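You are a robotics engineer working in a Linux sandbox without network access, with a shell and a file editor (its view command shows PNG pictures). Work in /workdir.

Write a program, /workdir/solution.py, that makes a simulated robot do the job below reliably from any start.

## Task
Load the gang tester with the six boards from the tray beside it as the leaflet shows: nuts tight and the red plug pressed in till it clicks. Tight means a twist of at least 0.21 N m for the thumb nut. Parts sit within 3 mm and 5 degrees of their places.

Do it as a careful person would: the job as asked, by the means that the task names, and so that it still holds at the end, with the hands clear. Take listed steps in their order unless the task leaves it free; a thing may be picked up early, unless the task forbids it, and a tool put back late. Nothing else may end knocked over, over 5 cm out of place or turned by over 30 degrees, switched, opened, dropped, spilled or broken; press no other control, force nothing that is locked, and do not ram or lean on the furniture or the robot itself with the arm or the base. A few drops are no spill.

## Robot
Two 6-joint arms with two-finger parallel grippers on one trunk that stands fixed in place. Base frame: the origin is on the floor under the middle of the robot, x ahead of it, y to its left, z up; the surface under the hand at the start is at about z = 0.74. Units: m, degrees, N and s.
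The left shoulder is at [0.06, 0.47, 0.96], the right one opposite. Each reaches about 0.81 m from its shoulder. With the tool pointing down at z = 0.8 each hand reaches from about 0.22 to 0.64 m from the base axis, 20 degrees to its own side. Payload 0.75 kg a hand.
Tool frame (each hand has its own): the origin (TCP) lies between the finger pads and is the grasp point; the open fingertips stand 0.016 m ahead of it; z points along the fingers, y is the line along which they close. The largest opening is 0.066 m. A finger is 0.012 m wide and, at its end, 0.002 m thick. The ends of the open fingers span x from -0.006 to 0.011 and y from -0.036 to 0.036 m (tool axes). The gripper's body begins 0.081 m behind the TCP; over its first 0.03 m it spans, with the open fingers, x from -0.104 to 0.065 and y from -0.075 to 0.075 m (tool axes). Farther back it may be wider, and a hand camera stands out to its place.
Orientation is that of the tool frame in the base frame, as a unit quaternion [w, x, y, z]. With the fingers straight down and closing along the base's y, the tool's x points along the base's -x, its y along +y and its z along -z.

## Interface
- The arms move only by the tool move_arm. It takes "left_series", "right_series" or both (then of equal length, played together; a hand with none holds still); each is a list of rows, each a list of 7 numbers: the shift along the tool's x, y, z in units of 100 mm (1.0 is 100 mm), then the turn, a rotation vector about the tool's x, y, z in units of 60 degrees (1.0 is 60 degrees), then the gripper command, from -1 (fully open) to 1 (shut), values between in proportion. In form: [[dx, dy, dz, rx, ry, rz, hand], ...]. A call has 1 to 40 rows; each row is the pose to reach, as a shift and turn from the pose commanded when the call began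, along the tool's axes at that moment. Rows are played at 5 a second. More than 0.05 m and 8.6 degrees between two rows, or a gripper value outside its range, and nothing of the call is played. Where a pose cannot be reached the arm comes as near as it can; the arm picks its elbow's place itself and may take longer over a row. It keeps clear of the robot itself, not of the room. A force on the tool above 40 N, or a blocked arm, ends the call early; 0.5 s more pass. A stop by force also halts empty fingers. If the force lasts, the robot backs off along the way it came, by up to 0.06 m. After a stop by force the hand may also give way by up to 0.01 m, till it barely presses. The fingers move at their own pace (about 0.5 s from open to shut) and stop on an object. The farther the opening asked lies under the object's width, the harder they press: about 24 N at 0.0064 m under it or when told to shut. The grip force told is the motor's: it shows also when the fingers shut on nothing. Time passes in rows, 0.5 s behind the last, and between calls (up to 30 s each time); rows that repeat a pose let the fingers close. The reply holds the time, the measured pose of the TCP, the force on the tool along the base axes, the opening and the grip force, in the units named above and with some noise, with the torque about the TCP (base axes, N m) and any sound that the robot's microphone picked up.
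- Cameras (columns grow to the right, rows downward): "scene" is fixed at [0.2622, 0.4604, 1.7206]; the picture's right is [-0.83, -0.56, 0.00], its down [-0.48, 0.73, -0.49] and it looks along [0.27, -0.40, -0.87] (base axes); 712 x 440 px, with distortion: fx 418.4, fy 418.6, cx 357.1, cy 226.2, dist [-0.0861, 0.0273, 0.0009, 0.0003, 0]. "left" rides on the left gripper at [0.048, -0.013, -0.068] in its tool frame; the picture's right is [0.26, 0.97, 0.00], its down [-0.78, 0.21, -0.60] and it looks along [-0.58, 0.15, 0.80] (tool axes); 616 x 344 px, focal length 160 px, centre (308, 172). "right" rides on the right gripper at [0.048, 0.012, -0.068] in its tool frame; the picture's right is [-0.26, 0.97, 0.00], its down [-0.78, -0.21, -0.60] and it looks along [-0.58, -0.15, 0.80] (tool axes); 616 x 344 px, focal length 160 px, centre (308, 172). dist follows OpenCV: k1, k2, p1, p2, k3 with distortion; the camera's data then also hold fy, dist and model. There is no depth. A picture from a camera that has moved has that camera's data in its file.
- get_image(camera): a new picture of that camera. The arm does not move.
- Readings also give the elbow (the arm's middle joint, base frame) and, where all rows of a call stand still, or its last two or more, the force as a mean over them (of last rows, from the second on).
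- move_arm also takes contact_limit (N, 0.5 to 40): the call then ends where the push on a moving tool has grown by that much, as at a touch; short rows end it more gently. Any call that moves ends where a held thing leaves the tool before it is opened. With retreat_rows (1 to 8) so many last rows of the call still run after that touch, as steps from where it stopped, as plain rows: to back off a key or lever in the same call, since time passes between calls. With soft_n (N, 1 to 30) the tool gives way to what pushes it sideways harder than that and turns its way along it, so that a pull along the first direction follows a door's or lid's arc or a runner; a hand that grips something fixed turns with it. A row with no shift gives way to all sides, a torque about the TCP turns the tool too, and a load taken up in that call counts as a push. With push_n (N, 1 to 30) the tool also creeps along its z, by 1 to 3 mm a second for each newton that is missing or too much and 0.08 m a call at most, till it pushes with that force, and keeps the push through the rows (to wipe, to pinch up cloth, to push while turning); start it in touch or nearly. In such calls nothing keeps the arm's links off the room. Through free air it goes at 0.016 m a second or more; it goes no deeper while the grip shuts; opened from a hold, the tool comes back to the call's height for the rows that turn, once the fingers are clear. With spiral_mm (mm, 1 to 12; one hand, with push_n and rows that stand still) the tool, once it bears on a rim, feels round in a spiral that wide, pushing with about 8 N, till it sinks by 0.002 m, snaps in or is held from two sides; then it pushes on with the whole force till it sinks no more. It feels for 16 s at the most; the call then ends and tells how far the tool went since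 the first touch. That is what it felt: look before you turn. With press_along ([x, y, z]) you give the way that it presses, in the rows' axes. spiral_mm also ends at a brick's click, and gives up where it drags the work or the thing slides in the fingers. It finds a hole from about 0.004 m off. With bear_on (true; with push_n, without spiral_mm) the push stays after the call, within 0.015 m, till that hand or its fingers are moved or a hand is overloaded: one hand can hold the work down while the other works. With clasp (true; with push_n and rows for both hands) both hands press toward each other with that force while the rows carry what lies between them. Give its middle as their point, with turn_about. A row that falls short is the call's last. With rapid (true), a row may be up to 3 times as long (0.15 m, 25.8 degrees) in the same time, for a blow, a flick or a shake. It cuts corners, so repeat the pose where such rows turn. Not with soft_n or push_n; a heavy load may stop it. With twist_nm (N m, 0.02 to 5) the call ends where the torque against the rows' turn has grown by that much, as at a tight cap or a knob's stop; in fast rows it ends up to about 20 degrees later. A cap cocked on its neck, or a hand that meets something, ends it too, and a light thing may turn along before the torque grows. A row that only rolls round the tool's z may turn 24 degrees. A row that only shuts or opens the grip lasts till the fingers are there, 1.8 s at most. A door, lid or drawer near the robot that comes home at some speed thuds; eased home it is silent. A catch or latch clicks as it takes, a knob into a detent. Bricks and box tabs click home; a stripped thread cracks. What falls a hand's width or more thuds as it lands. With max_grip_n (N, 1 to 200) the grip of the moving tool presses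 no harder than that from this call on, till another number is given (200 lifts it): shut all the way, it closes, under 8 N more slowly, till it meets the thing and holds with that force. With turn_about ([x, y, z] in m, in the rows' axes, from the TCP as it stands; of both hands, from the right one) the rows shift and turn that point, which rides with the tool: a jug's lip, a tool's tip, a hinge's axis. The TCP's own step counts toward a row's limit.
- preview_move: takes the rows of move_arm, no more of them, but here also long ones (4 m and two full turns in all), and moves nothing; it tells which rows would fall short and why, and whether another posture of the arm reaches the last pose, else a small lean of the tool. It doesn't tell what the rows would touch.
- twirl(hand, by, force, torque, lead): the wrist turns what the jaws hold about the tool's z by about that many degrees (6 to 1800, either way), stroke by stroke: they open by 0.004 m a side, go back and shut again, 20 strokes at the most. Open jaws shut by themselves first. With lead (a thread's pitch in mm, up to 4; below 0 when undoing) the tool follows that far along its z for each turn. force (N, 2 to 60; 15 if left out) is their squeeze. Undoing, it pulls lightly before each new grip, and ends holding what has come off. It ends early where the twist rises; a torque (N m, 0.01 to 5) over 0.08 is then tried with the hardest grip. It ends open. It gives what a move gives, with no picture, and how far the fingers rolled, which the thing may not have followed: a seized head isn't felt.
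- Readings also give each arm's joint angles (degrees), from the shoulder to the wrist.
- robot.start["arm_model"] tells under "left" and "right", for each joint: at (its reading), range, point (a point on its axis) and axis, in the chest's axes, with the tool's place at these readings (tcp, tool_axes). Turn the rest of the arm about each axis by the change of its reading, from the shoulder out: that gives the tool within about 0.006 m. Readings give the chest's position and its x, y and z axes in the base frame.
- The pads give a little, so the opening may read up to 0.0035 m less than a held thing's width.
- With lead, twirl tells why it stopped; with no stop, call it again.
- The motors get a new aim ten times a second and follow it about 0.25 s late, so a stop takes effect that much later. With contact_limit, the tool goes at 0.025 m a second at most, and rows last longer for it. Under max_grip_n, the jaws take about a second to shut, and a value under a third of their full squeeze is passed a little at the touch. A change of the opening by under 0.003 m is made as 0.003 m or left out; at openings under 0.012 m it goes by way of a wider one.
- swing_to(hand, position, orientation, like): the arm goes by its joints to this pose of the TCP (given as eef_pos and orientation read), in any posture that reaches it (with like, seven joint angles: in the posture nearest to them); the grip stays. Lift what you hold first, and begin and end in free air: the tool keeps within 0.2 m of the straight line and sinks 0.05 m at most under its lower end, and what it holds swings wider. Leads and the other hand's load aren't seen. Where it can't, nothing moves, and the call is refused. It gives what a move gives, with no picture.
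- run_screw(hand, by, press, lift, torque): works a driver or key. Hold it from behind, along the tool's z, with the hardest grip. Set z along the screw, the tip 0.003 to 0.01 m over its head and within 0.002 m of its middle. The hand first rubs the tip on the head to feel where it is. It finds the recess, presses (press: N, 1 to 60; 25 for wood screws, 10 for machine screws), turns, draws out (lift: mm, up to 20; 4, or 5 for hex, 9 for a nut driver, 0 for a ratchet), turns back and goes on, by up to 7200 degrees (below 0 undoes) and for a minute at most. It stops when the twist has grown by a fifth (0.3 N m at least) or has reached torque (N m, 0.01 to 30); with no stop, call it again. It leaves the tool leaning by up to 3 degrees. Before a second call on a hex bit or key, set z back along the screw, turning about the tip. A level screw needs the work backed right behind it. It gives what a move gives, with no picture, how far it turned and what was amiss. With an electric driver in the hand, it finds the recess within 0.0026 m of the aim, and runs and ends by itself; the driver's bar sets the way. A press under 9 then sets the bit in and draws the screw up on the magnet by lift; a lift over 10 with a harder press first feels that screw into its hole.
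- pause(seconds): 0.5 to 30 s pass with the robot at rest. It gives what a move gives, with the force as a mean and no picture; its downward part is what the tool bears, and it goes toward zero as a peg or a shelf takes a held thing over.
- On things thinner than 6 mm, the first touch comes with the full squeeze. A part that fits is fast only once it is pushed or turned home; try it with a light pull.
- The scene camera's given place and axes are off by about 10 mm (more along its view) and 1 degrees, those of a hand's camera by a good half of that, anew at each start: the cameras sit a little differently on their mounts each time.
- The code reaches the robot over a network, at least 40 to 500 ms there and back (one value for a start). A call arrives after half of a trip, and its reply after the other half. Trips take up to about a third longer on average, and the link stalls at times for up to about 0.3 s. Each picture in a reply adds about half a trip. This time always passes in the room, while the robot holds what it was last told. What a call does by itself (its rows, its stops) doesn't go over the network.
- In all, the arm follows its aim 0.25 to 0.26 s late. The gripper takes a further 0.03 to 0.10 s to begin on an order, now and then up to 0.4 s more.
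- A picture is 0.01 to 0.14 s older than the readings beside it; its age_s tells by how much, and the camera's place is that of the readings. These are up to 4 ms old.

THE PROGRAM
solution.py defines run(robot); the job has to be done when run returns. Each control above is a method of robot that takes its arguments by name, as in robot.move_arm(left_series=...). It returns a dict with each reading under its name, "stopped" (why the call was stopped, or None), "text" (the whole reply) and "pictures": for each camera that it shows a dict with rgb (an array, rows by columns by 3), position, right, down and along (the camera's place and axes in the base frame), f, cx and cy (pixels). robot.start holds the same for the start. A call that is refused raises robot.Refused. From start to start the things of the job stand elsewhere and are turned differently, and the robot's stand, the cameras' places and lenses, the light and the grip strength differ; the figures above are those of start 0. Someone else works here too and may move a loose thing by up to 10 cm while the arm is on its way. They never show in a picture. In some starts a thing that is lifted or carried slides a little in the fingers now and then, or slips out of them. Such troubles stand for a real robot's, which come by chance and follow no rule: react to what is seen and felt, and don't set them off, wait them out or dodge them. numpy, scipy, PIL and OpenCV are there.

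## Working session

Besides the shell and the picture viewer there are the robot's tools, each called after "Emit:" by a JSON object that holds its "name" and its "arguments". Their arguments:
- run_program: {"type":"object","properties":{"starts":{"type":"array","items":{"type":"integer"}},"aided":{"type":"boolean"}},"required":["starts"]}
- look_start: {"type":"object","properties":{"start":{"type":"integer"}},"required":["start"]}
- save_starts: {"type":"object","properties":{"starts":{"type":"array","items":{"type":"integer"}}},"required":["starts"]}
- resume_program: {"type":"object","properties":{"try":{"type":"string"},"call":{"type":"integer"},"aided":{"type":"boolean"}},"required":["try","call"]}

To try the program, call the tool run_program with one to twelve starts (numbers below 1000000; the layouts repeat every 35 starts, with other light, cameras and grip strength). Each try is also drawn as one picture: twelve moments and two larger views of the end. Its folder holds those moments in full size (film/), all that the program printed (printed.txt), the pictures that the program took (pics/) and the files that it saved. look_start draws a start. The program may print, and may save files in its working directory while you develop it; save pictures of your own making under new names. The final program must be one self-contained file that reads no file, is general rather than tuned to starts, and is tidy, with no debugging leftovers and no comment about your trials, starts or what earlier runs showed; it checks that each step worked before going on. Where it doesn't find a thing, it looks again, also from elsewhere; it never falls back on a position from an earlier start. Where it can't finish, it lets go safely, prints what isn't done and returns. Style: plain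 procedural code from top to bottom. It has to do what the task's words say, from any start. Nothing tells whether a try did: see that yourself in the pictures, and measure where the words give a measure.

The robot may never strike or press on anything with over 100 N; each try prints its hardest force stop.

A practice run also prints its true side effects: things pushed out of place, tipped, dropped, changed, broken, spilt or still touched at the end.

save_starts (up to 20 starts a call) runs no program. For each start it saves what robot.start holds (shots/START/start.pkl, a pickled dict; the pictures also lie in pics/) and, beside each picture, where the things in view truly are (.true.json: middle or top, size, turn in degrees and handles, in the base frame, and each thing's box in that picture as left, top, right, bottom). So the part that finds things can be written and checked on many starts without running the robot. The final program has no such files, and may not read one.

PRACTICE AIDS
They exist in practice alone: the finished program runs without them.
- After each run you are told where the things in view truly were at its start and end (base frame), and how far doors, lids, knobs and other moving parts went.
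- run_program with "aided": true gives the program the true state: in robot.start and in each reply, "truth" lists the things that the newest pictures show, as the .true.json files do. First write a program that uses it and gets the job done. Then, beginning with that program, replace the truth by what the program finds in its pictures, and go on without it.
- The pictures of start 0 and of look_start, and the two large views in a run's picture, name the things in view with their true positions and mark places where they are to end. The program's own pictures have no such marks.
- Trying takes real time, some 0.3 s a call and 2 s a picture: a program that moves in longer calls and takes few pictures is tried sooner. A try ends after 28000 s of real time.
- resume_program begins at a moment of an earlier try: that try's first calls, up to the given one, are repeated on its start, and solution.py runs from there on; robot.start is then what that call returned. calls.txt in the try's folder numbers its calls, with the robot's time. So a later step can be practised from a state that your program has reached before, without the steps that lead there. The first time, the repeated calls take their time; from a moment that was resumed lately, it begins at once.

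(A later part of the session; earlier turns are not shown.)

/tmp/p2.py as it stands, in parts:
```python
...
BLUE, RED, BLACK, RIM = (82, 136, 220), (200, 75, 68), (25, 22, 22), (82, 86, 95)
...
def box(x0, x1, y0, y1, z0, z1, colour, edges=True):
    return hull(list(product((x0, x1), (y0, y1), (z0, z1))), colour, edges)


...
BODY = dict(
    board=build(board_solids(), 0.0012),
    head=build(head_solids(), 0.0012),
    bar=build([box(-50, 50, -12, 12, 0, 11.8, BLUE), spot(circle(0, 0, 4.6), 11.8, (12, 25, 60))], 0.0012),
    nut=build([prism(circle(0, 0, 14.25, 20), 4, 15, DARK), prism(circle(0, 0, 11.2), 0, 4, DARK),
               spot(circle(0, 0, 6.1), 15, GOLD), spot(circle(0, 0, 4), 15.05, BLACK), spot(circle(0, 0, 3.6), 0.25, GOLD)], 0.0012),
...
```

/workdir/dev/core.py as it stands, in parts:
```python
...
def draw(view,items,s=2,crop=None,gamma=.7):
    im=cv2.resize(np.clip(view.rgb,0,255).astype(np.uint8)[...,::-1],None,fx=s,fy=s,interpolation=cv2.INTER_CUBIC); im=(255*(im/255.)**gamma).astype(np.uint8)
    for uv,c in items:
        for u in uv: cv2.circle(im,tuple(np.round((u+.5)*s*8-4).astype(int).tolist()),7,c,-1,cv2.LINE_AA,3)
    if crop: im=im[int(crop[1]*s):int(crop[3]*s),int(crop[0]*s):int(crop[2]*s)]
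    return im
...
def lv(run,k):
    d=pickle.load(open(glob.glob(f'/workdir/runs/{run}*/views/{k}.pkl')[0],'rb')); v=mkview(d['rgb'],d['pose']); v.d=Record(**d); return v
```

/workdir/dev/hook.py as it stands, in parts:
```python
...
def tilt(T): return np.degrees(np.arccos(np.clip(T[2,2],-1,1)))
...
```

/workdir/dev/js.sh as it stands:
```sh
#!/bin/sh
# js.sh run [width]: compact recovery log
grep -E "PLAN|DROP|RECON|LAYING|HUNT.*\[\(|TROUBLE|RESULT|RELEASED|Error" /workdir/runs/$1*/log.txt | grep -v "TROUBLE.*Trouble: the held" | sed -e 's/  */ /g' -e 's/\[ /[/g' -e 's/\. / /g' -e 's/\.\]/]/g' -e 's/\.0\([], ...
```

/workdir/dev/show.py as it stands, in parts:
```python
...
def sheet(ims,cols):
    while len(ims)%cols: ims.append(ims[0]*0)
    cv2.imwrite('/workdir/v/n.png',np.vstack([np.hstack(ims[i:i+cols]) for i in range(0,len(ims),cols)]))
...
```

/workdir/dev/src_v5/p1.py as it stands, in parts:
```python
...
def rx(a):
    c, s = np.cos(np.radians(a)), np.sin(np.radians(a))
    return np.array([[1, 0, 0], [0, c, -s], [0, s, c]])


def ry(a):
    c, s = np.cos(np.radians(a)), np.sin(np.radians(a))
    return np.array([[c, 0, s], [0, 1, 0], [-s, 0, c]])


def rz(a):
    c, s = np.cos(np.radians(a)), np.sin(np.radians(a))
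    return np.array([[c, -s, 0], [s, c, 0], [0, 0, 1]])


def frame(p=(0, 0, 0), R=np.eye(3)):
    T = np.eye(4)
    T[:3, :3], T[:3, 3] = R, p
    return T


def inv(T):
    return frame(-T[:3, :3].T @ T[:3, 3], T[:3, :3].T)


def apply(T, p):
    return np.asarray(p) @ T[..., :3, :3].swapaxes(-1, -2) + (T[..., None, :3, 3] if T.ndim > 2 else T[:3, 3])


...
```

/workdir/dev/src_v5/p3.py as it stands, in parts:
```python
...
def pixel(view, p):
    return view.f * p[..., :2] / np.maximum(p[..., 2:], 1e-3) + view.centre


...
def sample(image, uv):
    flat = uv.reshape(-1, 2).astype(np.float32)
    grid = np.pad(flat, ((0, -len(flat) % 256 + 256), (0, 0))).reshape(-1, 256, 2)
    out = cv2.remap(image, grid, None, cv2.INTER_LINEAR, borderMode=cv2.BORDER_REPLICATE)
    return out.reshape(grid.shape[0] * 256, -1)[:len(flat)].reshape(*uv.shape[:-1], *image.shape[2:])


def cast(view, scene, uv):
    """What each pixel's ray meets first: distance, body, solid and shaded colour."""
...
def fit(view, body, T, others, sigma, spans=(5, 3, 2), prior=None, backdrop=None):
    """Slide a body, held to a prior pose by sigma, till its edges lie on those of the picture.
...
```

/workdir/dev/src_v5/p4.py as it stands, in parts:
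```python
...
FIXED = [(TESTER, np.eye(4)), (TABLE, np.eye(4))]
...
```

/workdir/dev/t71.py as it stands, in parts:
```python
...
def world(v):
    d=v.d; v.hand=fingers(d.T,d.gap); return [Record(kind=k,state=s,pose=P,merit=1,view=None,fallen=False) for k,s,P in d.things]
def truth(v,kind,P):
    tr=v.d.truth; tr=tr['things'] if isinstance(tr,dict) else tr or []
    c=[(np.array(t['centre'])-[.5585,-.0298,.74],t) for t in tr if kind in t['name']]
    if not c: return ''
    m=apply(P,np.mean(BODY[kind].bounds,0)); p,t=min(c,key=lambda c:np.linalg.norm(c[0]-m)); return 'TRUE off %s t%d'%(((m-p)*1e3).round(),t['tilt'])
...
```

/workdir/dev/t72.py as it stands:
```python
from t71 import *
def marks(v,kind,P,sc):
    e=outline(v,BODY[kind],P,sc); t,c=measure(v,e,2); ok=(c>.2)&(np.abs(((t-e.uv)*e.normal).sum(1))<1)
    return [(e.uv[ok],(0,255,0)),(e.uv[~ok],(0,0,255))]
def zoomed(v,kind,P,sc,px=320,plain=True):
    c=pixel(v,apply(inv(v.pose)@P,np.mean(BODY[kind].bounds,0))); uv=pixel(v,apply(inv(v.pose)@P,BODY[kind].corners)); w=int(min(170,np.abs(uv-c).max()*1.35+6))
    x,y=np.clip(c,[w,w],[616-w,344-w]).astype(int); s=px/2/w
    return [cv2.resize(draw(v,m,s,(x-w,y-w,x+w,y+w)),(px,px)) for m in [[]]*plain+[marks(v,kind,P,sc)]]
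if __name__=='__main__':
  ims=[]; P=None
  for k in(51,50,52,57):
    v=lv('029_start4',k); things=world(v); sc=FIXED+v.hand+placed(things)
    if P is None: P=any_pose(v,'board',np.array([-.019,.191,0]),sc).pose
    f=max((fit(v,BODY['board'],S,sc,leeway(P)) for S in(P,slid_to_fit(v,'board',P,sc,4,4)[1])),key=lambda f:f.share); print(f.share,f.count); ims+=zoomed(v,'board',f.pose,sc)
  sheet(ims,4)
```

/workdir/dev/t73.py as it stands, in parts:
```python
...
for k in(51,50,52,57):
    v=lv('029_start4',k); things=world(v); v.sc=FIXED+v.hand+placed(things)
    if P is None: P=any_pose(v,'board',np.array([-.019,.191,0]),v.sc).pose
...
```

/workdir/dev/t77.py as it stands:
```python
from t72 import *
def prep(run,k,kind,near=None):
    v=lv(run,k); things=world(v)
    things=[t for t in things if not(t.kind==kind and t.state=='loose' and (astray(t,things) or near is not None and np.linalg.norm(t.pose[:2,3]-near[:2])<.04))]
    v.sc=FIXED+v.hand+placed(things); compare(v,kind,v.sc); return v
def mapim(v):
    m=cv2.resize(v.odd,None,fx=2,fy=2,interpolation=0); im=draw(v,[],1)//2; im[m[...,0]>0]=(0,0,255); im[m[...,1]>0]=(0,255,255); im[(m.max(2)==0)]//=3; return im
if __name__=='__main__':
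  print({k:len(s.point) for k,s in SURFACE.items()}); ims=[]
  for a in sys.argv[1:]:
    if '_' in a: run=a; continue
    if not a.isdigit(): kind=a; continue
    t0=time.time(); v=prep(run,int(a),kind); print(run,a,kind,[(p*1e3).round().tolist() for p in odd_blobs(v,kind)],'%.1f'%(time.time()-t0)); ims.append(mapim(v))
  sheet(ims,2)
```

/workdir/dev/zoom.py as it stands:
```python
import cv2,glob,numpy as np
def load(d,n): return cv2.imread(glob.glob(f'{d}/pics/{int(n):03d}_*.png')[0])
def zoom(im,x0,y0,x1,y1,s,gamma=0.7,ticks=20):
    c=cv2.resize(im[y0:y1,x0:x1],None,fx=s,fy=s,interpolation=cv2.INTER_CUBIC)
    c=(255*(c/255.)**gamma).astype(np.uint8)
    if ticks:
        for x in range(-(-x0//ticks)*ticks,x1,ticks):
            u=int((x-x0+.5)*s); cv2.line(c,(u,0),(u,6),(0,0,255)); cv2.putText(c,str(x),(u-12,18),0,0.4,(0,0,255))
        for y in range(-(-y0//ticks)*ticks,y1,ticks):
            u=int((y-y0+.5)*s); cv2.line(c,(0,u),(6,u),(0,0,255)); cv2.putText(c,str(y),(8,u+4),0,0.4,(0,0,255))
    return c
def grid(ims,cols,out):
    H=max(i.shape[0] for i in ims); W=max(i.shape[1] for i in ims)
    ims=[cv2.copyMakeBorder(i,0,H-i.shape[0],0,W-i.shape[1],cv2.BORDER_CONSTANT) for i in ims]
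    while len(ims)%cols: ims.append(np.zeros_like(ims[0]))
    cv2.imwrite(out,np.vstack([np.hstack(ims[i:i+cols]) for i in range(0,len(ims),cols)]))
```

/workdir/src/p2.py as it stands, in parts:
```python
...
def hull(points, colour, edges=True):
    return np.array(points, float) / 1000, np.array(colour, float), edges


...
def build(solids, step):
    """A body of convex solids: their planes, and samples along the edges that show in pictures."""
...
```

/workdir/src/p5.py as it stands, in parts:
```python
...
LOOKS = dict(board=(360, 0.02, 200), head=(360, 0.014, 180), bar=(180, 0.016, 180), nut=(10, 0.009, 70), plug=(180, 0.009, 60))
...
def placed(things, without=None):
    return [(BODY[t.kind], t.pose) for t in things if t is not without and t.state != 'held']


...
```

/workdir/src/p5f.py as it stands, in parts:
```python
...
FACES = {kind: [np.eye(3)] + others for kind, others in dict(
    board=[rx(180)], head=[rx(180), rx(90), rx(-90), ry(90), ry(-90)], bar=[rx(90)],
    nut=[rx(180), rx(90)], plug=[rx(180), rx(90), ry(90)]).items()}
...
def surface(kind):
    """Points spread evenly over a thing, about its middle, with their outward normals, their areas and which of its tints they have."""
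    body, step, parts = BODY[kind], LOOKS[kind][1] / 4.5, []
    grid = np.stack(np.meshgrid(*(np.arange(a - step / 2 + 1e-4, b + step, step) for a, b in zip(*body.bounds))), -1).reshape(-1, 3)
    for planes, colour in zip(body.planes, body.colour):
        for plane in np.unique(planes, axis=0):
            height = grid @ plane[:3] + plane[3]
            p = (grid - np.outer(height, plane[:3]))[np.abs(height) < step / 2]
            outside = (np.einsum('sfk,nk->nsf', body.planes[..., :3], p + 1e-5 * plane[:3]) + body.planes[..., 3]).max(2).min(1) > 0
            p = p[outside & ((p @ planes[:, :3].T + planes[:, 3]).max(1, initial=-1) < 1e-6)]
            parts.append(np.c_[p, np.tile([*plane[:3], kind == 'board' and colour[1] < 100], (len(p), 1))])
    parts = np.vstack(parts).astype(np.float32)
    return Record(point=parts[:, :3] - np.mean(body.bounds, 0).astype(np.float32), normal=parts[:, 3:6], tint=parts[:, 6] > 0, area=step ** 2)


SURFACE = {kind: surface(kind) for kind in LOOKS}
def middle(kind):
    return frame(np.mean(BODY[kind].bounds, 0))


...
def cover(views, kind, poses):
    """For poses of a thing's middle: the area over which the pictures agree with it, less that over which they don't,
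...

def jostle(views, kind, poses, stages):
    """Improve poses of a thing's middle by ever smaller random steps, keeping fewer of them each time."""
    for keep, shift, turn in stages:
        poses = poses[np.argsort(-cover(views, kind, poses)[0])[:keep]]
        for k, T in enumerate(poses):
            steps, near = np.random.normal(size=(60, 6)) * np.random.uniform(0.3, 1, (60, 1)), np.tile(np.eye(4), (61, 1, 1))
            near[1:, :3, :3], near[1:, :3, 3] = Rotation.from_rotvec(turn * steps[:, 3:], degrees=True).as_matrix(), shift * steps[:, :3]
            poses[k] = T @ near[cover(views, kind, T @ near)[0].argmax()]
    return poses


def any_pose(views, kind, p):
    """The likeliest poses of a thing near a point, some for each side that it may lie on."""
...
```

```bash
cd /workdir; for s in 0 8 7; do echo == $s; sh dev/js.sh 031_start$s 110 | head -42; done
```

```text
== 0
0 RESULT todo [plug 7]
62 PLAN plug r c0.9 p0 from [-94 -510 -1 -19] to [-60 -149 46 0]
122 DROP 1 plug at [-23 -366 127] tilt 44
189 PLAN plug r c0.9 p0 from [-116 -406 -1 136] to [-60 -149 46 0]
206 RECON v9 plug tilt 0 -> 179 moved 2
206 ! a plug has moved
230 PLAN plug r c0.9 p0 from [-116 -407 -2 138] to [-60 -149 46 0]
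241 RECON v11 plug tilt 0 -> 10 moved 3
281 DROP 2 plug at [-82 -327 129] tilt 49
362 HUNT v18 plug [[-123 -417 14 52 -91 -86] tilt 92 ]
362 PLAN plug RIGHT r c6.9 from [-123 -417 14] tilt 92 hand 47 camup 0.7 w30
384 RECON v19 plug tilt 92 -> 88 moved 26
384 ! a plug has moved
408 PLAN plug RIGHT r c7.3 from [-148 -426 13] tilt 88 hand 47 camup 0.7 w30
427 RECON v21 plug tilt 88 -> 87 moved 2
427 ! a plug is not where it was
449 HUNT v22 plug [[-147 -426 14 18 108 107] tilt 88 ]
449 PLAN plug RIGHT r c7.4 from [-147 -426 14] tilt 88 hand 47 camup 0.7 w30
470 RECON v23 plug tilt 88 -> 142 moved 24
470 ! a plug has moved
485 PLAN plug RIGHT r c16.6 from [-147 -404 42] tilt 146 hand 45 camup 0.7 w30
502 RECON v25 plug tilt 146 -> 92 moved 22
502 ! a plug has moved
529 PLAN plug RIGHT r c8.6 from [-150 -426 11] tilt 92 hand 41 camup 0.7 w30
542 RECON v27 plug tilt 92 -> 92 moved 1
542 ! a plug is not where it was
559 PLAN plug r c0.9 p0 from [-139 -406 -3 151] to [-60 -149 46 0]
586 RECON v29 plug tilt 0 -> 88 moved 22
586 ! a plug has moved
619 PLAN plug RIGHT r c7.7 from [-149 -425 10] tilt 87 hand 43 camup 0.7 w30
643 RECON v31 plug tilt 87 -> 88 moved 1
654 ! a plug is not where it was
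658 HUNT v33 plug [[-149 -426 14 27 118 104] tilt 97 ]
658 RESULT juggle plug 2 stuck
== 8
0 RESULT todo [nut 7]
61 PLAN nut r c1.9 p-30 from [74 -416 1 118] to [0 0 96 -160]
120 DROP 1 nut at [79 -248 146] tilt 11
309 HUNT v11 nut [[-66 -128 60 45 -31 68] tilt 51 TRUE far]
309 PLAN nut RIGHT r c-0.2 from [-66 -128 60] tilt 51 hand 48 camup 0.7 w28
352 RECON v12 nut tilt 51 -> 99 moved 16 TRUE far
352 ! a nut is not where it was
543 HUNT v18 nut [[19 -194 27 74 -3 -29] tilt 73 TRUE [22.5 -197.2 14 ] y-6 t90]
543 PLAN nut RIGHT r c3.9 from [19 -194 27] tilt 73 hand 44 camup 0.7 w28
585 RECON v19 nut tilt 73 -> 92 moved 6 TRUE [22.5 -197.2 14 ] y-6 t90
585 ! a nut is not where it was
614 HUNT v20 nut [[23 -189 17 100 4 -10] tilt 100 TRUE [22.5 -197.2 14 ] y-6 t90]
614 PLAN nut RIGHT r c10.5 from [23 -189 17] tilt 100 hand 40 camup 0.6 w28
638 RECON v21 nut tilt 100 -> 100 moved 1 TRUE [22.5 -197.2 14 ] y-6 t90
638 ! a nut is not where it was
665 HUNT v22 nut [[23 -189 14 92 20 -26] tilt 93 TRUE [22.5 -197.2 14 ] y-6 t90]
665 PLAN nut RIGHT r c10.1 from [23 -189 14] tilt 93 hand 36 camup 0.6 w28
690 RECON v23 nut tilt 93 -> 92 moved 0 TRUE [22.5 -197.2 14 ] y-6 t90
725 LAYING [-210 30 0] tilt 0 hand 57
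745 RELEASED nut 0.83/164 [1.1 -0.2 0.1 -0.6 0.1 0.8] up 0.3 TRUE [-210.5 27.8 7 ] y113 t0
745 PLAN nut r c1.5 p15 flip from [-209 30 0 -49] to [0 -82 96 20]
755 RECON v29 nut tilt 1 -> 1 moved 2 TRUE [-210.5 27.8 7 ] y113 t0
783 DROP 2 nut at [-73 -31 172] tilt 14
786 HUNT v32 nut [[-53 -131 65 53 -27 54] tilt 57 TRUE far]
786 PLAN nut RIGHT r c0.4 from [-53 -131 65] tilt 57 hand 48 camup 0.7 w28
826 RECON v33 nut tilt 57 -> 94 moved 14 TRUE far
826 ! a nut is not where it was
848 HUNT v34 nut [[85 -115 61 104 15 -10] tilt 104 TRUE far]
848 PLAN nut RIGHT r c9.8 from [85 -115 61] tilt 104 hand 49 camup 0.7 w28
881 RECON v35 nut tilt 104 -> 100 moved 5 TRUE far
881 ! a nut is not where it was
902 HUNT v36 nut [[-97 -0 62 85 -97 -43] tilt 123 TRUE [-101.5 -4.2 63 ] y-16 t165]
902 PLAN nut DRAG r c0.8 from [-97 -0 62] by [20 0 0]
942 RECON v37 nut tilt 123 -> 94 moved 4 TRUE [-101.5 -4.2 63 ] y-16 t165
942 ! a nut is not where it was
1288 PLAN nut r c1.8 p15 flip from [93 -477 -1 25] to [0 -82 96 20]
1372 DROP 3 nut at [93 -343 157] tilt 18
== 7
0 RESULT todo [board 7]
61 PLAN board l c4.1 p-39 from [-153 320 38 25] to [-66 0 56 180]
137 DROP 1 board at [-96 256 171] tilt 68
213 HUNT v7 board [[-31 293 41 6 8 26] tilt 10 TRUE [-29.5 294.8 37 ] y-65 t0]
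435 PLAN board l c2.5 p-6 from [-60 363 38 25] to [-210 30 4 90]
500 DROP 2 board at [-131 126 138] tilt 27
503 HUNT v18 board [[-254 98 6 -160 -72 -6] tilt 174 TRUE [-253.5 97.8 5 ] y138 t174]
833 PLAN board RIGHT l c25.8 from [-253 97 9] tilt 174 hand 22 camup 0.4 w56
875 RECON v29 board tilt 174 -> 174 moved 1 TRUE [-253.5 97.8 5 ] y138 t174
875 ! a board is not where it was
906 HUNT v30 board [[-253 97 11 164 73 10] tilt 173 TRUE [-253.5 97.8 5 ] y138 t174]
1223 PLAN board RIGHT l c25.0 from [-252 96 11] tilt 174 hand 21 camup 0.4 w56
1265 RECON v41 board tilt 174 -> 174 moved 2 TRUE [-253.5 97.8 5 ] y138 t174
1265 ! a board is not where it was
1286 HUNT v42 board [[-253 97 11 163 72 10] tilt 174 TRUE [-253.5 97.8 5 ] y138 t174]
```

```bash
cd /workdir/dev; cat > t78.py <<'E'
from t77 import *
CASES=[('031_start0','plug',(9,10,11),(-116,-406,17)),('031_start0','plug',(19,20,21),(-148,-426,14)),('031_start0','plug',(23,26,27),(-148,-426,14)),
('031_start8','nut',(19,20,21),(22,-197,14)),('031_start8','nut',(35,36,37),(-101,-4,63)),('031_start7','board',(18,29,30),(-253,98,5)),
('031_start5','head',(39,40,41),(-67,-127,72)),('031_start5','head',(28,29,30),(-75,-327,22)),('031_start16','board',(26,36,37),(34,-35,66)),('029_start4','board',(50,51,52),(-19,191,5))]
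def load(c):
    run,kind,ks,p=c; p=np.array(p)/1e3; return [prep(run,k,kind,p) for k in ks],kind,p
def edge(v,kind,P):
    return max((fit(v,BODY[kind],P,v.sc,[.003]*3+[3]*3,sp) for sp in((5,3,2),)),key=lambda f:f.share)
if __name__=='__main__':
  ims=[]
  for i in map(int,sys.argv[1:]):
    views,kind,p=load(CASES[i]); t0=time.time(); poses=any_pose(views,kind,p+np.random.normal(0,.01,3)); t1=time.time()-t0
    a,s=cover(views,kind,np.array(poses)@middle(kind)); print(i,CASES[i][:3],'%.1fs'%t1,'dist',[round(1e3*np.linalg.norm(v.pose[:3,3]-p)) for v in views])
    order=np.argsort(-a)[:5]
    for k in order:
        fs=[edge(v,kind,poses[k]) for v in views]
        print('  cover %.2f of %.2f'%(a[k]/a.max(),a[k]/s[k]),'tilt %3.0f'%tilt(poses[k]),' '.join('%.2f/%d'%(f.share,f.count) for f in fs),truth(views[1],kind,poses[k]) if kind!='plug' else (poses[k][:3,3]*1e3).round())
    for v in views: ims+=zoomed(v,kind,poses[order[0]],v.sc,200)
  sheet(ims,6)
E
python t78.py 0 1 2 3 4
```

```text
0 ('031_start0', 'plug', (9, 10, 11)) 12.2s dist [130, 207, 128]
  cover 1.00 of 0.73 tilt 156 0.43/178 0.66/125 0.43/201 [-112. -407.   16.]
  cover 0.99 of 0.72 tilt 157 0.46/174 0.82/99 0.45/176 [-112. -407.   15.]
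  cover 0.99 of 0.72 tilt 154 0.40/159 0.63/108 0.43/156 [-116. -410.   16.]
  cover 0.96 of 0.71 tilt 154 0.38/163 0.64/114 0.41/159 [-116. -410.   14.]
  cover 0.95 of 0.67 tilt 154 0.45/157 0.60/103 0.45/150 [-116. -411.   16.]
1 ('031_start0', 'plug', (19, 20, 21)) 11.9s dist [128, 219, 131]
  cover 1.00 of 0.91 tilt 149 0.78/129 0.96/117 0.74/117 [-146. -417.   26.]
  cover 1.00 of 0.91 tilt  13 0.58/187 0.71/184 0.66/170 [-144. -408.   -3.]
  cover 0.99 of 0.90 tilt  16 0.47/194 0.61/200 0.63/191 [-146. -411.   -4.]
  cover 0.99 of 0.91 tilt 151 0.81/128 0.98/126 0.75/110 [-146. -417.   25.]
  cover 0.98 of 0.87 tilt  23 0.45/195 0.50/192 0.66/177 [-147. -410.   -5.]
2 ('031_start0', 'plug', (23, 26, 27)) 8.6s dist [131, 222, 129]
  cover 1.00 of 0.90 tilt 165 0.43/201 0.71/59 0.47/200 [-137. -408.   37.]
  cover 0.99 of 0.90 tilt 163 0.43/202 0.78/59 0.48/202 [-135. -410.   35.]
  cover 0.98 of 0.86 tilt 147 0.71/113 0.52/125 0.78/126 [-145. -404.   32.]
  cover 0.97 of 0.86 tilt 146 0.69/113 0.52/128 0.77/126 [-145. -404.   31.]
  cover 0.97 of 0.90 tilt  19 0.66/179 0.60/95 0.62/189 [-146. -408.   -2.]
3 ('031_start8', 'nut', (19, 20, 21)) 2.4s dist [129, 203, 115]
  cover 1.00 of 0.76 tilt 113 0.40/118 0.73/123 0.34/95 TRUE off [ 2.  2. -3.] t90
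  cover 0.98 of 0.77 tilt 109 0.41/98 0.58/100 0.36/90 TRUE off [ 2.  1. -0.] t90
  cover 0.98 of 0.79 tilt  70 0.24/84 0.55/97 0.34/106 TRUE off [ 1.  2. -5.] t90
  cover 0.97 of 0.75 tilt 116 0.47/116 0.77/108 0.49/108 TRUE off [ 1.  3. -6.] t90
  cover 0.96 of 0.82 tilt  73 0.44/85 0.49/91 0.29/101 TRUE off [  2.   3. -16.] t90
4 ('031_start8', 'nut', (35, 36, 37)) 2.2s dist [250, 273, 129]
  cover 1.00 of 0.28 tilt  48 0.29/140 0.39/148 0.17/120 TRUE off [ 4. -6. -1.] t165
  cover 1.00 of 0.29 tilt  52 0.13/130 0.14/133 0.22/137 TRUE off [ 3. -6. -4.] t165
  cover 1.00 of 0.28 tilt  44 0.27/137 0.38/157 0.17/147 TRUE off [ 4. -6. -2.] t165
  cover 0.97 of 0.31 tilt 165 0.26/91 0.25/77 0.30/56 TRUE off [ 4. -7. -5.] t165
  cover 0.96 of 0.30 tilt 160 0.18/104 0.43/89 0.36/33 TRUE off [ 3. -7. -5.] t165
```

View /workdir/v/n.png

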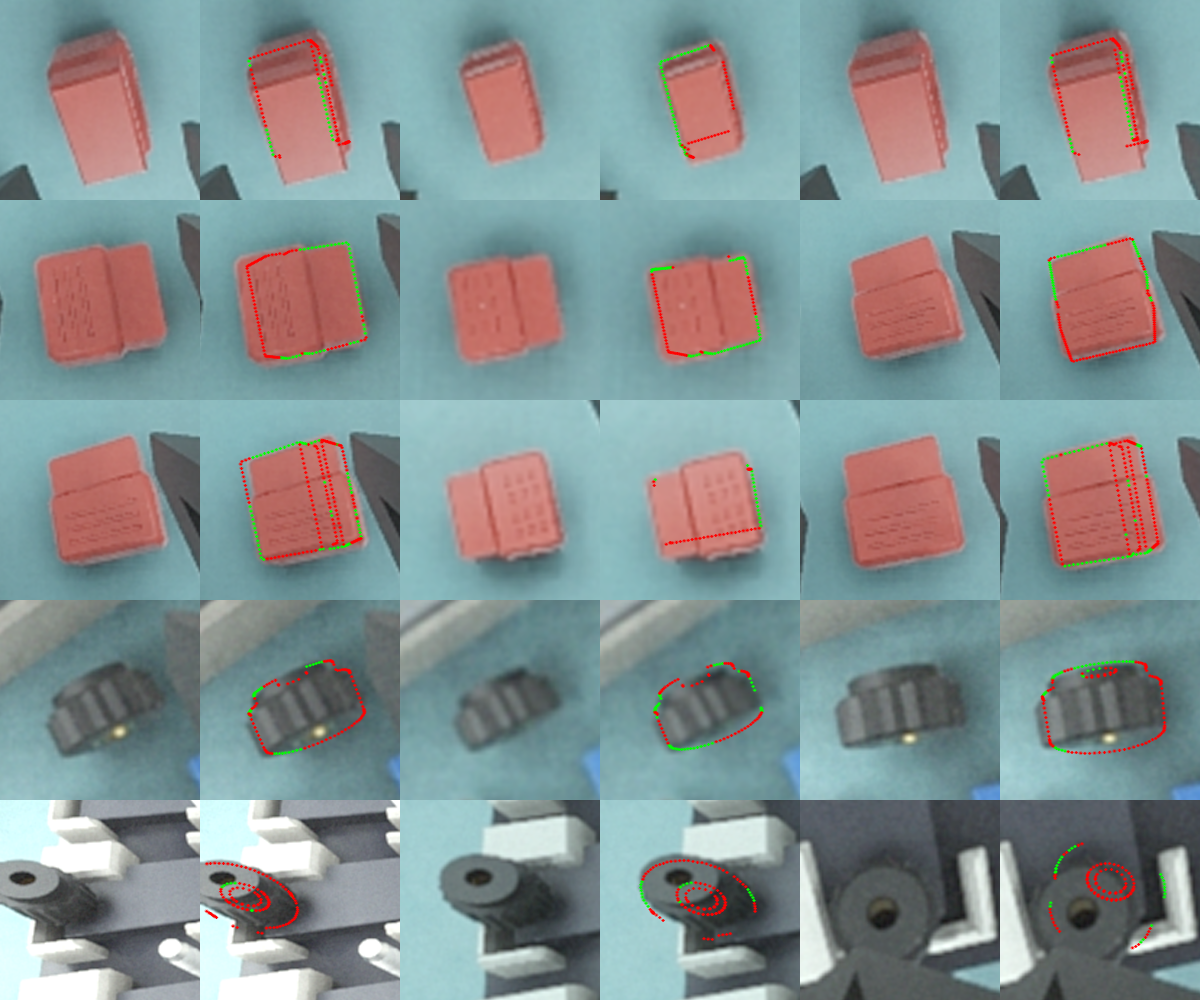

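```bash
cd /workdir/dev; python - <<'E'
s=open('/workdir/src/p5f.py').read()
i=s.index('def jostle')
s=s[:i]+'''def relief(scene, p):
    """A map of the scene's heights round a point, in steps of 1 mm, with its edges pared off."""
    above = Record(pose=frame([p[0] - 0.1, p[1] + 0.1, 8], rx(180)), f=8000, centre=0)
    depth = cast(above, scene, np.indices((100, 100)).T.reshape(-1, 2) * 2)[0].reshape(100, 100)
    return Record(corner=above.pose[:2, 3], height=cv2.erode(8 - np.minimum(depth, 8), np.ones((2, 2))).astype(np.float32))


def lowered(ground, kind, poses):
    """Poses of a thing's middle, each let down or lifted till the thing rests on the ground."""
    p = apply(poses.astype(np.float32), SURFACE[kind].point)
    poses[:, 2, 3] += (sample(ground.height, (p[..., :2] - ground.corner) * [500, -500] + 0.5) - p[..., 2]).max(1)
    return poses


def jostle(views, ground, kind, poses, stages):
    """Improve poses of a thing's middle by ever smaller random steps, keeping fewer of them each time. Lying low counts."""
    def merit(tries):
        agreed = cover(views, kind, lowered(ground, kind, tries))[0]
        return agreed / full - tries[:, 2, 3] / (GRAVITY * LOOKS[kind][1])

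    full = cover(views, kind, poses)[1].mean() + 1e-9
    worth = merit(poses)
    for keep, shift, turn in stages:
        near = np.repeat(poses[np.argsort(-worth)[:keep]], 40, 0)
        steps = np.random.normal(size=(len(near), 5)) * np.random.uniform(0, 1.3, (len(near), 1)) * (np.arange(len(near)) % 40 > 0)[:, None]
        steps[1::2, 2:4] = 0
        near[:, :2, 3] += shift * steps[:, :2]
        near[:, :3, :3] = Rotation.from_rotvec(turn * steps[:, 2:], degrees=True).as_matrix() @ near[:, :3, :3]
        worth = merit(near)
        best = worth.reshape(-1, 40).argmax(1) + np.arange(0, len(near), 40)
        poses, worth = near[best], worth[best]
    return poses


GRAVITY = 6


def any_pose(views, kind, p, scene):
    """The likeliest poses of a thing near a point, some for each side that it may lie on."""
    grid = p + np.stack(np.meshgrid(*[np.arange(-0.045, 0.046, 0.003)] * 3), -1).reshape(-1, 3)
    glow = 1
    for view in views:
        blur = LOOKS[kind][1] * view.f / 2 / np.linalg.norm(p - view.pose[:3, 3])
        soft = cv2.GaussianBlur(np.maximum(view.odd.max(2), 0), (0, 0), blur)
        glow = glow * (0.1 + sample(soft, pixel(view, apply(inv(view.pose), grid)) / 2))
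    centre, poses = grid[np.argmax(glow * np.exp(-((grid - p) ** 2).sum(1) / 0.06 ** 2))], []
    ground = relief(scene, centre)
    for face in FACES[kind]:
        leans = np.random.normal(0, 20, (720, 2)) * (np.arange(720) % 2)[:, None]
        tries = np.array([frame(centre + np.random.normal(0, 0.003, 3), rx(a) @ ry(b) @ rz(k / 2) @ face) for k, (a, b) in enumerate(leans)])
        poses += list(jostle(views, ground, kind, tries, [(14, 0.007, 12), (12, 0.005, 9), (8, 0.003, 6), (6, 0.002, 4), (4, 0.001, 2), (4, 0.001, 2)]))
    return [T @ inv(middle(kind)) for T in poses]
'''
s=s.replace("LOOKS[kind][1] / 4.5, []","LOOKS[kind][1] / 3.5, []")
open('/workdir/src/p5f.py','w').write(s)
s=open('t78.py').read()
s=s.replace("np.random.normal(0,.01,3));","np.random.normal(0,.01,3),[b for b in views[0].sc if not any(b is h for h in views[0].hand)]);")
s=s.replace("order=np.argsort(-a)[:5]","FS=[[edge(v,kind,P) for v in views] for P in poses]; E=np.array([np.mean([f.share for f in fs]) for fs in FS]); order=np.argsort(-a/a.max()-E)[:5]").replace("fs=[edge(v,kind,poses[k]) for v in views]","fs=FS[k]")
open('t78.py','w').write(s)
E
python t78.py 0 1 2 3 4
```

```text
0 ('031_start0', 'plug', (9, 10, 11)) 10.3s dist [130, 207, 128]
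  cover 1.00 of 0.47 tilt 152 0.72/72 0.88/69 0.73/73 [-112. -415.   37.]
  cover 0.95 of 0.47 tilt 163 0.67/64 0.81/72 0.85/84 [-112. -411.   36.]
  cover 0.74 of 0.34 tilt   8 0.85/137 0.89/95 0.88/137 [-117. -406.    2.]
  cover 0.70 of 0.32 tilt   2 0.81/137 0.96/137 0.88/137 [-118. -408.    0.]
  cover 0.79 of 0.37 tilt 178 0.81/148 0.90/71 0.63/194 [-115. -409.   35.]
1 ('031_start0', 'plug', (19, 20, 21)) 9.9s dist [128, 219, 131]
  cover 0.92 of 0.82 tilt  90 0.68/184 0.97/99 0.57/174 [-147. -426.   11.]
  cover 0.98 of 0.82 tilt  12 0.59/187 0.74/184 0.66/178 [-145. -408.    1.]
  cover 0.92 of 0.82 tilt  90 0.66/186 0.93/121 0.57/174 [-147. -426.   11.]
  cover 0.92 of 0.82 tilt  90 0.65/186 0.93/121 0.56/174 [-147. -426.   11.]
  cover 0.92 of 0.82 tilt  90 0.70/181 0.78/117 0.59/169 [-148. -426.   11.]
2 ('031_start0', 'plug', (23, 26, 27)) 10.5s dist [131, 222, 129]
  cover 0.87 of 0.80 tilt  90 0.63/174 0.79/155 0.86/104 [-149. -426.   11.]
  cover 0.87 of 0.80 tilt  90 0.63/175 0.80/143 0.79/111 [-149. -426.   11.]
  cover 0.87 of 0.80 tilt  90 0.63/174 0.79/155 0.79/111 [-149. -426.   11.]
  cover 0.87 of 0.80 tilt  90 0.61/171 0.78/155 0.79/111 [-149. -426.   11.]
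  cover 1.00 of 0.93 tilt 165 0.44/201 0.76/63 0.47/202 [-136. -408.   36.]
3 ('031_start8', 'nut', (19, 20, 21)) 4.4s dist [129, 203, 115]
  cover 0.99 of 0.81 tilt  90 0.57/118 0.81/80 0.56/87 TRUE off [ 1.  1. -0.] t90
  cover 1.00 of 0.82 tilt  90 0.57/118 0.78/100 0.54/90 TRUE off [ 1.  1. -0.] t90
  cover 0.99 of 0.82 tilt  91 0.53/119 0.76/90 0.55/86 TRUE off [1. 1. 0.] t90
  cover 1.00 of 0.81 tilt  90 0.50/123 0.73/81 0.55/108 TRUE off [ 1.  1. -0.] t90
  cover 0.68 of 0.41 tilt 180 0.36/107 0.36/115 0.35/105 TRUE off [ 1. -0. -6.] t90
4 ('031_start8', 'nut', (35, 36, 37)) 4.5s dist [250, 273, 129]
  cover 1.00 of 0.27 tilt  53 0.28/125 0.35/146 0.10/116 TRUE off [ 3. -6.  0.] t165
  cover 0.97 of 0.28 tilt   4 0.29/135 0.36/142 0.16/88 TRUE off [ 5. -6. -4.] t165
  cover 0.99 of 0.29 tilt  62 0.22/99 0.33/140 0.21/98 TRUE off [ 4. -7.  1.] t165
  cover 0.95 of 0.28 tilt 178 0.22/82 0.20/71 0.43/35 TRUE off [ 6. -7. -5.] t165
  cover 0.96 of 0.28 tilt   1 0.34/142 0.35/148 0.12/85 TRUE off [ 4. -6. -5.] t165
```

View /workdir/v/n.png

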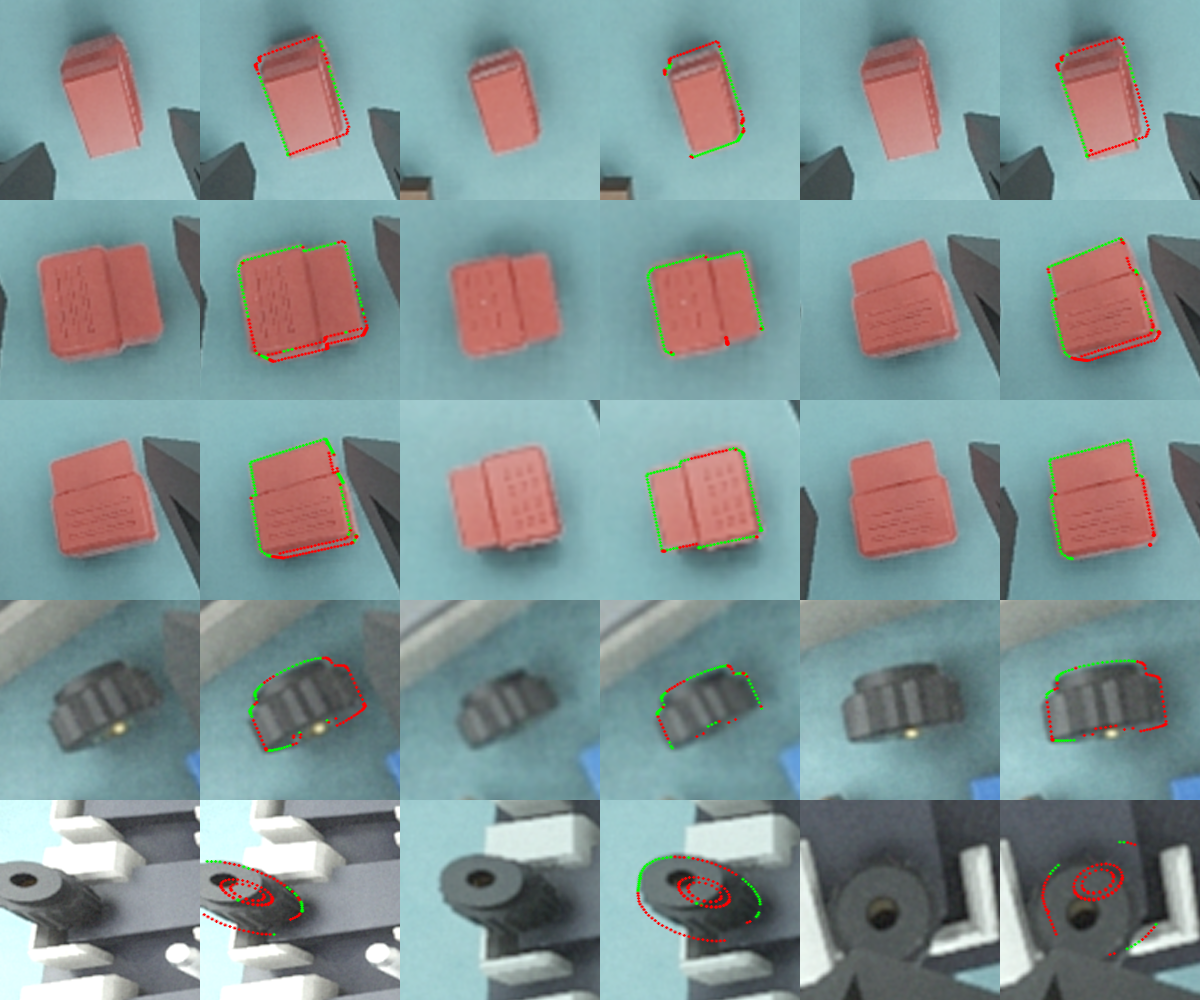

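```bash
cd /workdir/dev; cat > t79.py <<'E'
from t78 import *
ims=[]
for run,k,p in(('031_start0',9,(-116,-406,17)),('031_start0',19,(-148,-426,14)),('031_start0',23,(-148,-426,14)),('031_start0',2,(-94,-510,17)),('031_start0',3,None),('031_start11',3,(-75,-466,17)),('031_start11',4,(-75,-466,17)),('031_start11',17,None)):
    v=lv(run,k); p=np.array(p)/1e3 if p else apply(v.d.T,[0,0,.005]); c=pixel(v,apply(inv(v.pose),p)); w=42; x,y=np.clip(c,[w,w],[616-w,344-w]).astype(int)
    ims.append(cv2.resize(draw(v,[],4,(x-w,y-w,x+w,y+w),1),(300,300))); a=v.rgb[y-w:y+w,x-w:x+w].reshape(-1,3); a=a[a[:,0]>1.15*a[:,1]]
    print(run,k,'r/g',np.percentile(a[:,0]/a[:,1],[10,50,90]),'g/b',np.percentile(a[:,1]/a[:,2],[5,50,95]))
sheet(ims,4)
E
python t79.py
```

```text
031_start0 9 r/g [1.47 1.81 2.2 ] g/b [0.99 1.05 1.09]
031_start0 19 r/g [1.75 2.31 2.48] g/b [1.01 1.1  1.13]
031_start0 23 r/g [1.81 2.2  2.4 ] g/b [1.01 1.1  1.13]
031_start0 2 r/g [1.6  2.45 2.56] g/b [1.   1.12 1.17]
031_start0 3 r/g [1.33 2.43 2.69] g/b [0.98 1.1  1.16]
031_start11 3 r/g [1.41 1.77 2.05] g/b [1.01 1.09 1.15]
031_start11 4 r/g [1.32 1.66 2.17] g/b [1.   1.06 1.14]
031_start11 17 r/g [1.27 1.72 2.19] g/b [1.   1.06 1.13]
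```

View /workdir/v/n.png

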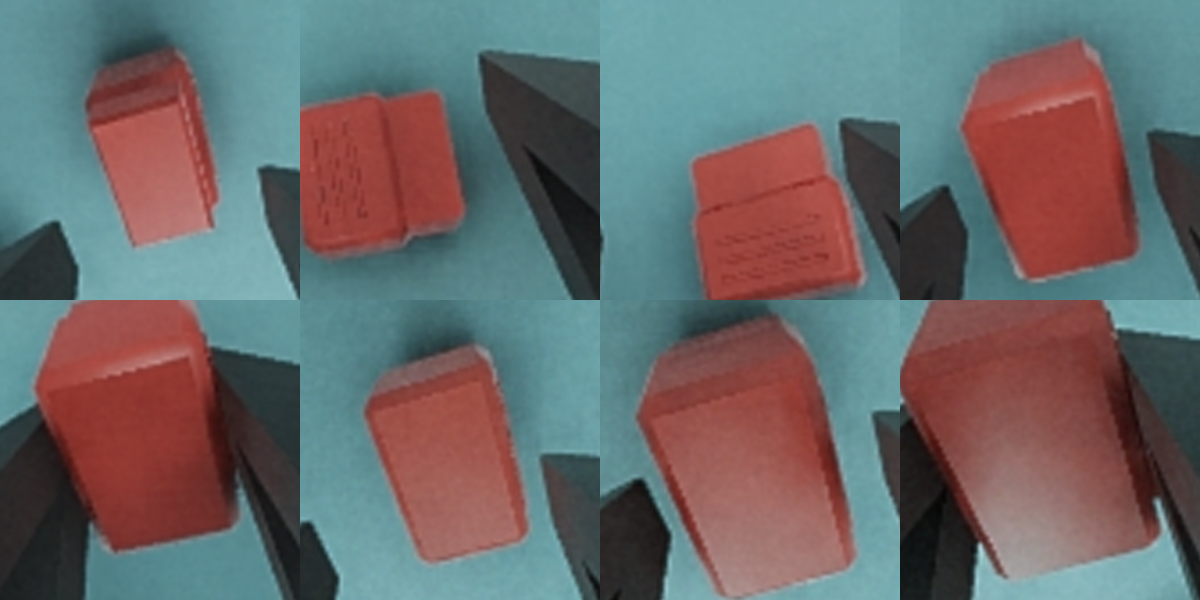

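```bash
cd /workdir/dev; cat > t80.py <<'E'
from t78 import *
import core
V=[]
for f in sorted(glob.glob('/workdir/runs/0[23]*/views/*.pkl')):
    if os.path.getsize(f)<1000: continue
    run=f.split('/')[-3]
    if run<'026': continue
    d=pickle.load(open(f,'rb'))
    if 'things' not in d: continue
    P=[P for k,s,P in d['things'] if k=='plug' and s=='loose' and P[2,2]>.99 and np.linalg.norm(P[:3,3]-d['T'][:3,3])<.09]
    if d['load']=='plug': P=[d['T']@d['held']]
    if P and not(run=='031_start0' and int(f.split('/')[-1][:-4])>8): V.append((run,int(f.split('/')[-1][:-4]),P[0],d['load']=='plug'))
pickle.dump(V,open('plugviews.pkl','wb')); print(len(V),sum(v[3] for v in V),sorted(set(v[0] for v in V)))
E
python t80.py
cat > t81.py <<'E'
from t78 import *
V=pickle.load(open('plugviews.pkl','rb')); V=[x for x in V if x[3]][::2]+[x for x in V if not x[3]]
def ball(a,b,z0,z1,r,n=3):
    an=np.linspace(0,np.pi/2,n+1)
    return [(s*(a-r+r*np.cos(u)*np.cos(w)),t*(b-r+r*np.sin(u)*np.cos(w)),z+k*(r*np.sin(w)-r)) for u,w in product(an,an) for s,t in product((-1,1),(-1,1)) for z,k in((z0,-1),(z1,1))]
def model(a=15.2,b=10.6,z0=12.7,z1=34.1,r=2.,c=13.8,d=9.):
    return build([hull(ball(a,b,z0,z1,r),RED),box(-c,c,-d,d,0,z0+1,RED)],.0012)
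views=[]
for run,k,P,held in V:
    v=lv(run,k); th=world(v); v.sc=FIXED+v.hand+placed(t for t in th if t.kind!='plug'); views.append((v,P,held))
def ev(B):
    o=[]
    for v,P,held in views:
        f=fit(v,B,P,v.sc,[.003]*3+[3]*3 if held else [.01,.01,.002,.4,.4,10],(3,3,2,2)); o.append((held,f.share,f.count,f.pose[2,3]*1e3))
    o=np.array(o); h=o[:,0]>0
    return 'free %.3f p10 %.2f n%d z%.1f | held %.3f p10 %.2f n%d'%(o[~h,1].mean(),np.percentile(o[~h,1],10),o[~h,2].mean(),np.median(o[~h,3]),o[h,1].mean(),np.percentile(o[h,1],10),o[h,2].mean())
print('old',ev(BODY['plug']))
for kw in({},dict(r=1.5),dict(r=3),dict(a=15.5,b=10.9),dict(a=15.5),dict(b=11),dict(a=15.,b=10.3),dict(z1=33),dict(z1=35)): print(kw,ev(model(**kw)),flush=True)
E
python t81.py
```

```text
63 19 ['026_start16', '027_start16', '029_start1', '030_start1', '031_start0', '031_start11']
old free 0.684 p10 0.48 n133 z0.5 | held 0.788 p10 0.74 n111
{} free 0.741 p10 0.44 n92 z1.2 | held 0.887 p10 0.83 n78
{'r': 1.5} free 0.742 p10 0.47 n92 z0.4 | held 0.890 p10 0.83 n79
{'r': 3} free 0.718 p10 0.42 n89 z2.2 | held 0.889 p10 0.83 n72
{'a': 15.5, 'b': 10.9} free 0.757 p10 0.51 n89 z-0.4 | held 0.898 p10 0.83 n79
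{'a': 15.5} free 0.770 p10 0.50 n87 z0.3 | held 0.910 p10 0.87 n76
{'b': 11} free 0.711 p10 0.45 n93 z0.0 | held 0.883 p10 0.82 n80
{'a': 15.0, 'b': 10.3} free 0.720 p10 0.45 n96 z2.3 | held 0.876 p10 0.81 n81
{'z1': 33} free 0.737 p10 0.42 n92 z1.8 | held 0.889 p10 0.83 n77
{'z1': 35} free 0.744 p10 0.47 n90 z0.3 | held 0.888 p10 0.82 n77
```

```bash
cd /workdir/dev; python - <<'E'
s=open('t81.py').read()
s=s.replace("V=[x for x in V if x[3]][::2]","V=[x for x in V if not(x[0]=='031_start11' and x[1]>18)]; V=[x for x in V if x[3]][::2]")
s=s[:s.index("for kw in(")]+'''for kw in(dict(a=15.5),dict(a=15.8),dict(a=15.8,r=2.5),dict(a=15.5,b=10.4),dict(a=15.8,b=10.8),dict(a=15.5,r=1.5),dict(a=15.5,z1=35),dict(a=15.5,z0=14),dict(a=15.5,z0=11.5),dict(a=15.5,c=14.3),dict(a=15.5,c=13.3)): print(kw,ev(model(**kw)),flush=True)
B=model(a=15.5); ims=[]
for v,P,held in [x for x in views if not x[2]][::2][:12]:
    f=fit(v,B,P,v.sc,[.01,.01,.002,.4,.4,10],(3,3,2,2)); BODY['plug']=B; ims+=zoomed(v,'plug',f.pose,v.sc,200,False); print('%.2f/%d'%(f.share,f.count),end=' ')
sheet(ims,6)
'''
open('t81.py','w').write(s)
E
python t81.py
```

```text
old free 0.734 p10 0.63 n135 z-0.0 | held 0.788 p10 0.74 n111
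{'a': 15.5} free 0.854 p10 0.74 n89 z-0.1 | held 0.910 p10 0.87 n76
{'a': 15.8} free 0.836 p10 0.74 n90 z-1.0 | held 0.923 p10 0.89 n78
{'a': 15.8, 'r': 2.5} free 0.854 p10 0.75 n87 z-0.1 | held 0.915 p10 0.86 n75
{'a': 15.5, 'b': 10.4} free 0.858 p10 0.74 n89 z0.2 | held 0.926 p10 0.85 n79
{'a': 15.8, 'b': 10.8} free 0.818 p10 0.72 n91 z-1.3 | held 0.921 p10 0.90 n80
{'a': 15.5, 'r': 1.5} free 0.834 p10 0.74 n91 z-0.9 | held 0.903 p10 0.87 n80
{'a': 15.5, 'z1': 35} free 0.828 p10 0.69 n88 z-0.8 | held 0.898 p10 0.84 n78
{'a': 15.5, 'z0': 14} free 0.843 p10 0.74 n90 z-0.1 | held 0.900 p10 0.84 n74
{'a': 15.5, 'z0': 11.5} free 0.848 p10 0.75 n88 z-0.1 | held 0.921 p10 0.87 n77
{'a': 15.5, 'c': 14.3} free 0.806 p10 0.65 n94 z-0.1 | held 0.890 p10 0.84 n78
{'a': 15.5, 'c': 13.3} free 0.834 p10 0.72 n90 z-0.1 | held 0.933 p10 0.89 n77
0.88/121 0.95/74 0.79/71 0.91/93 0.90/122 0.96/74 0.96/96 0.00/0 0.95/95 0.91/110 0.77/115 0.95/73 
```

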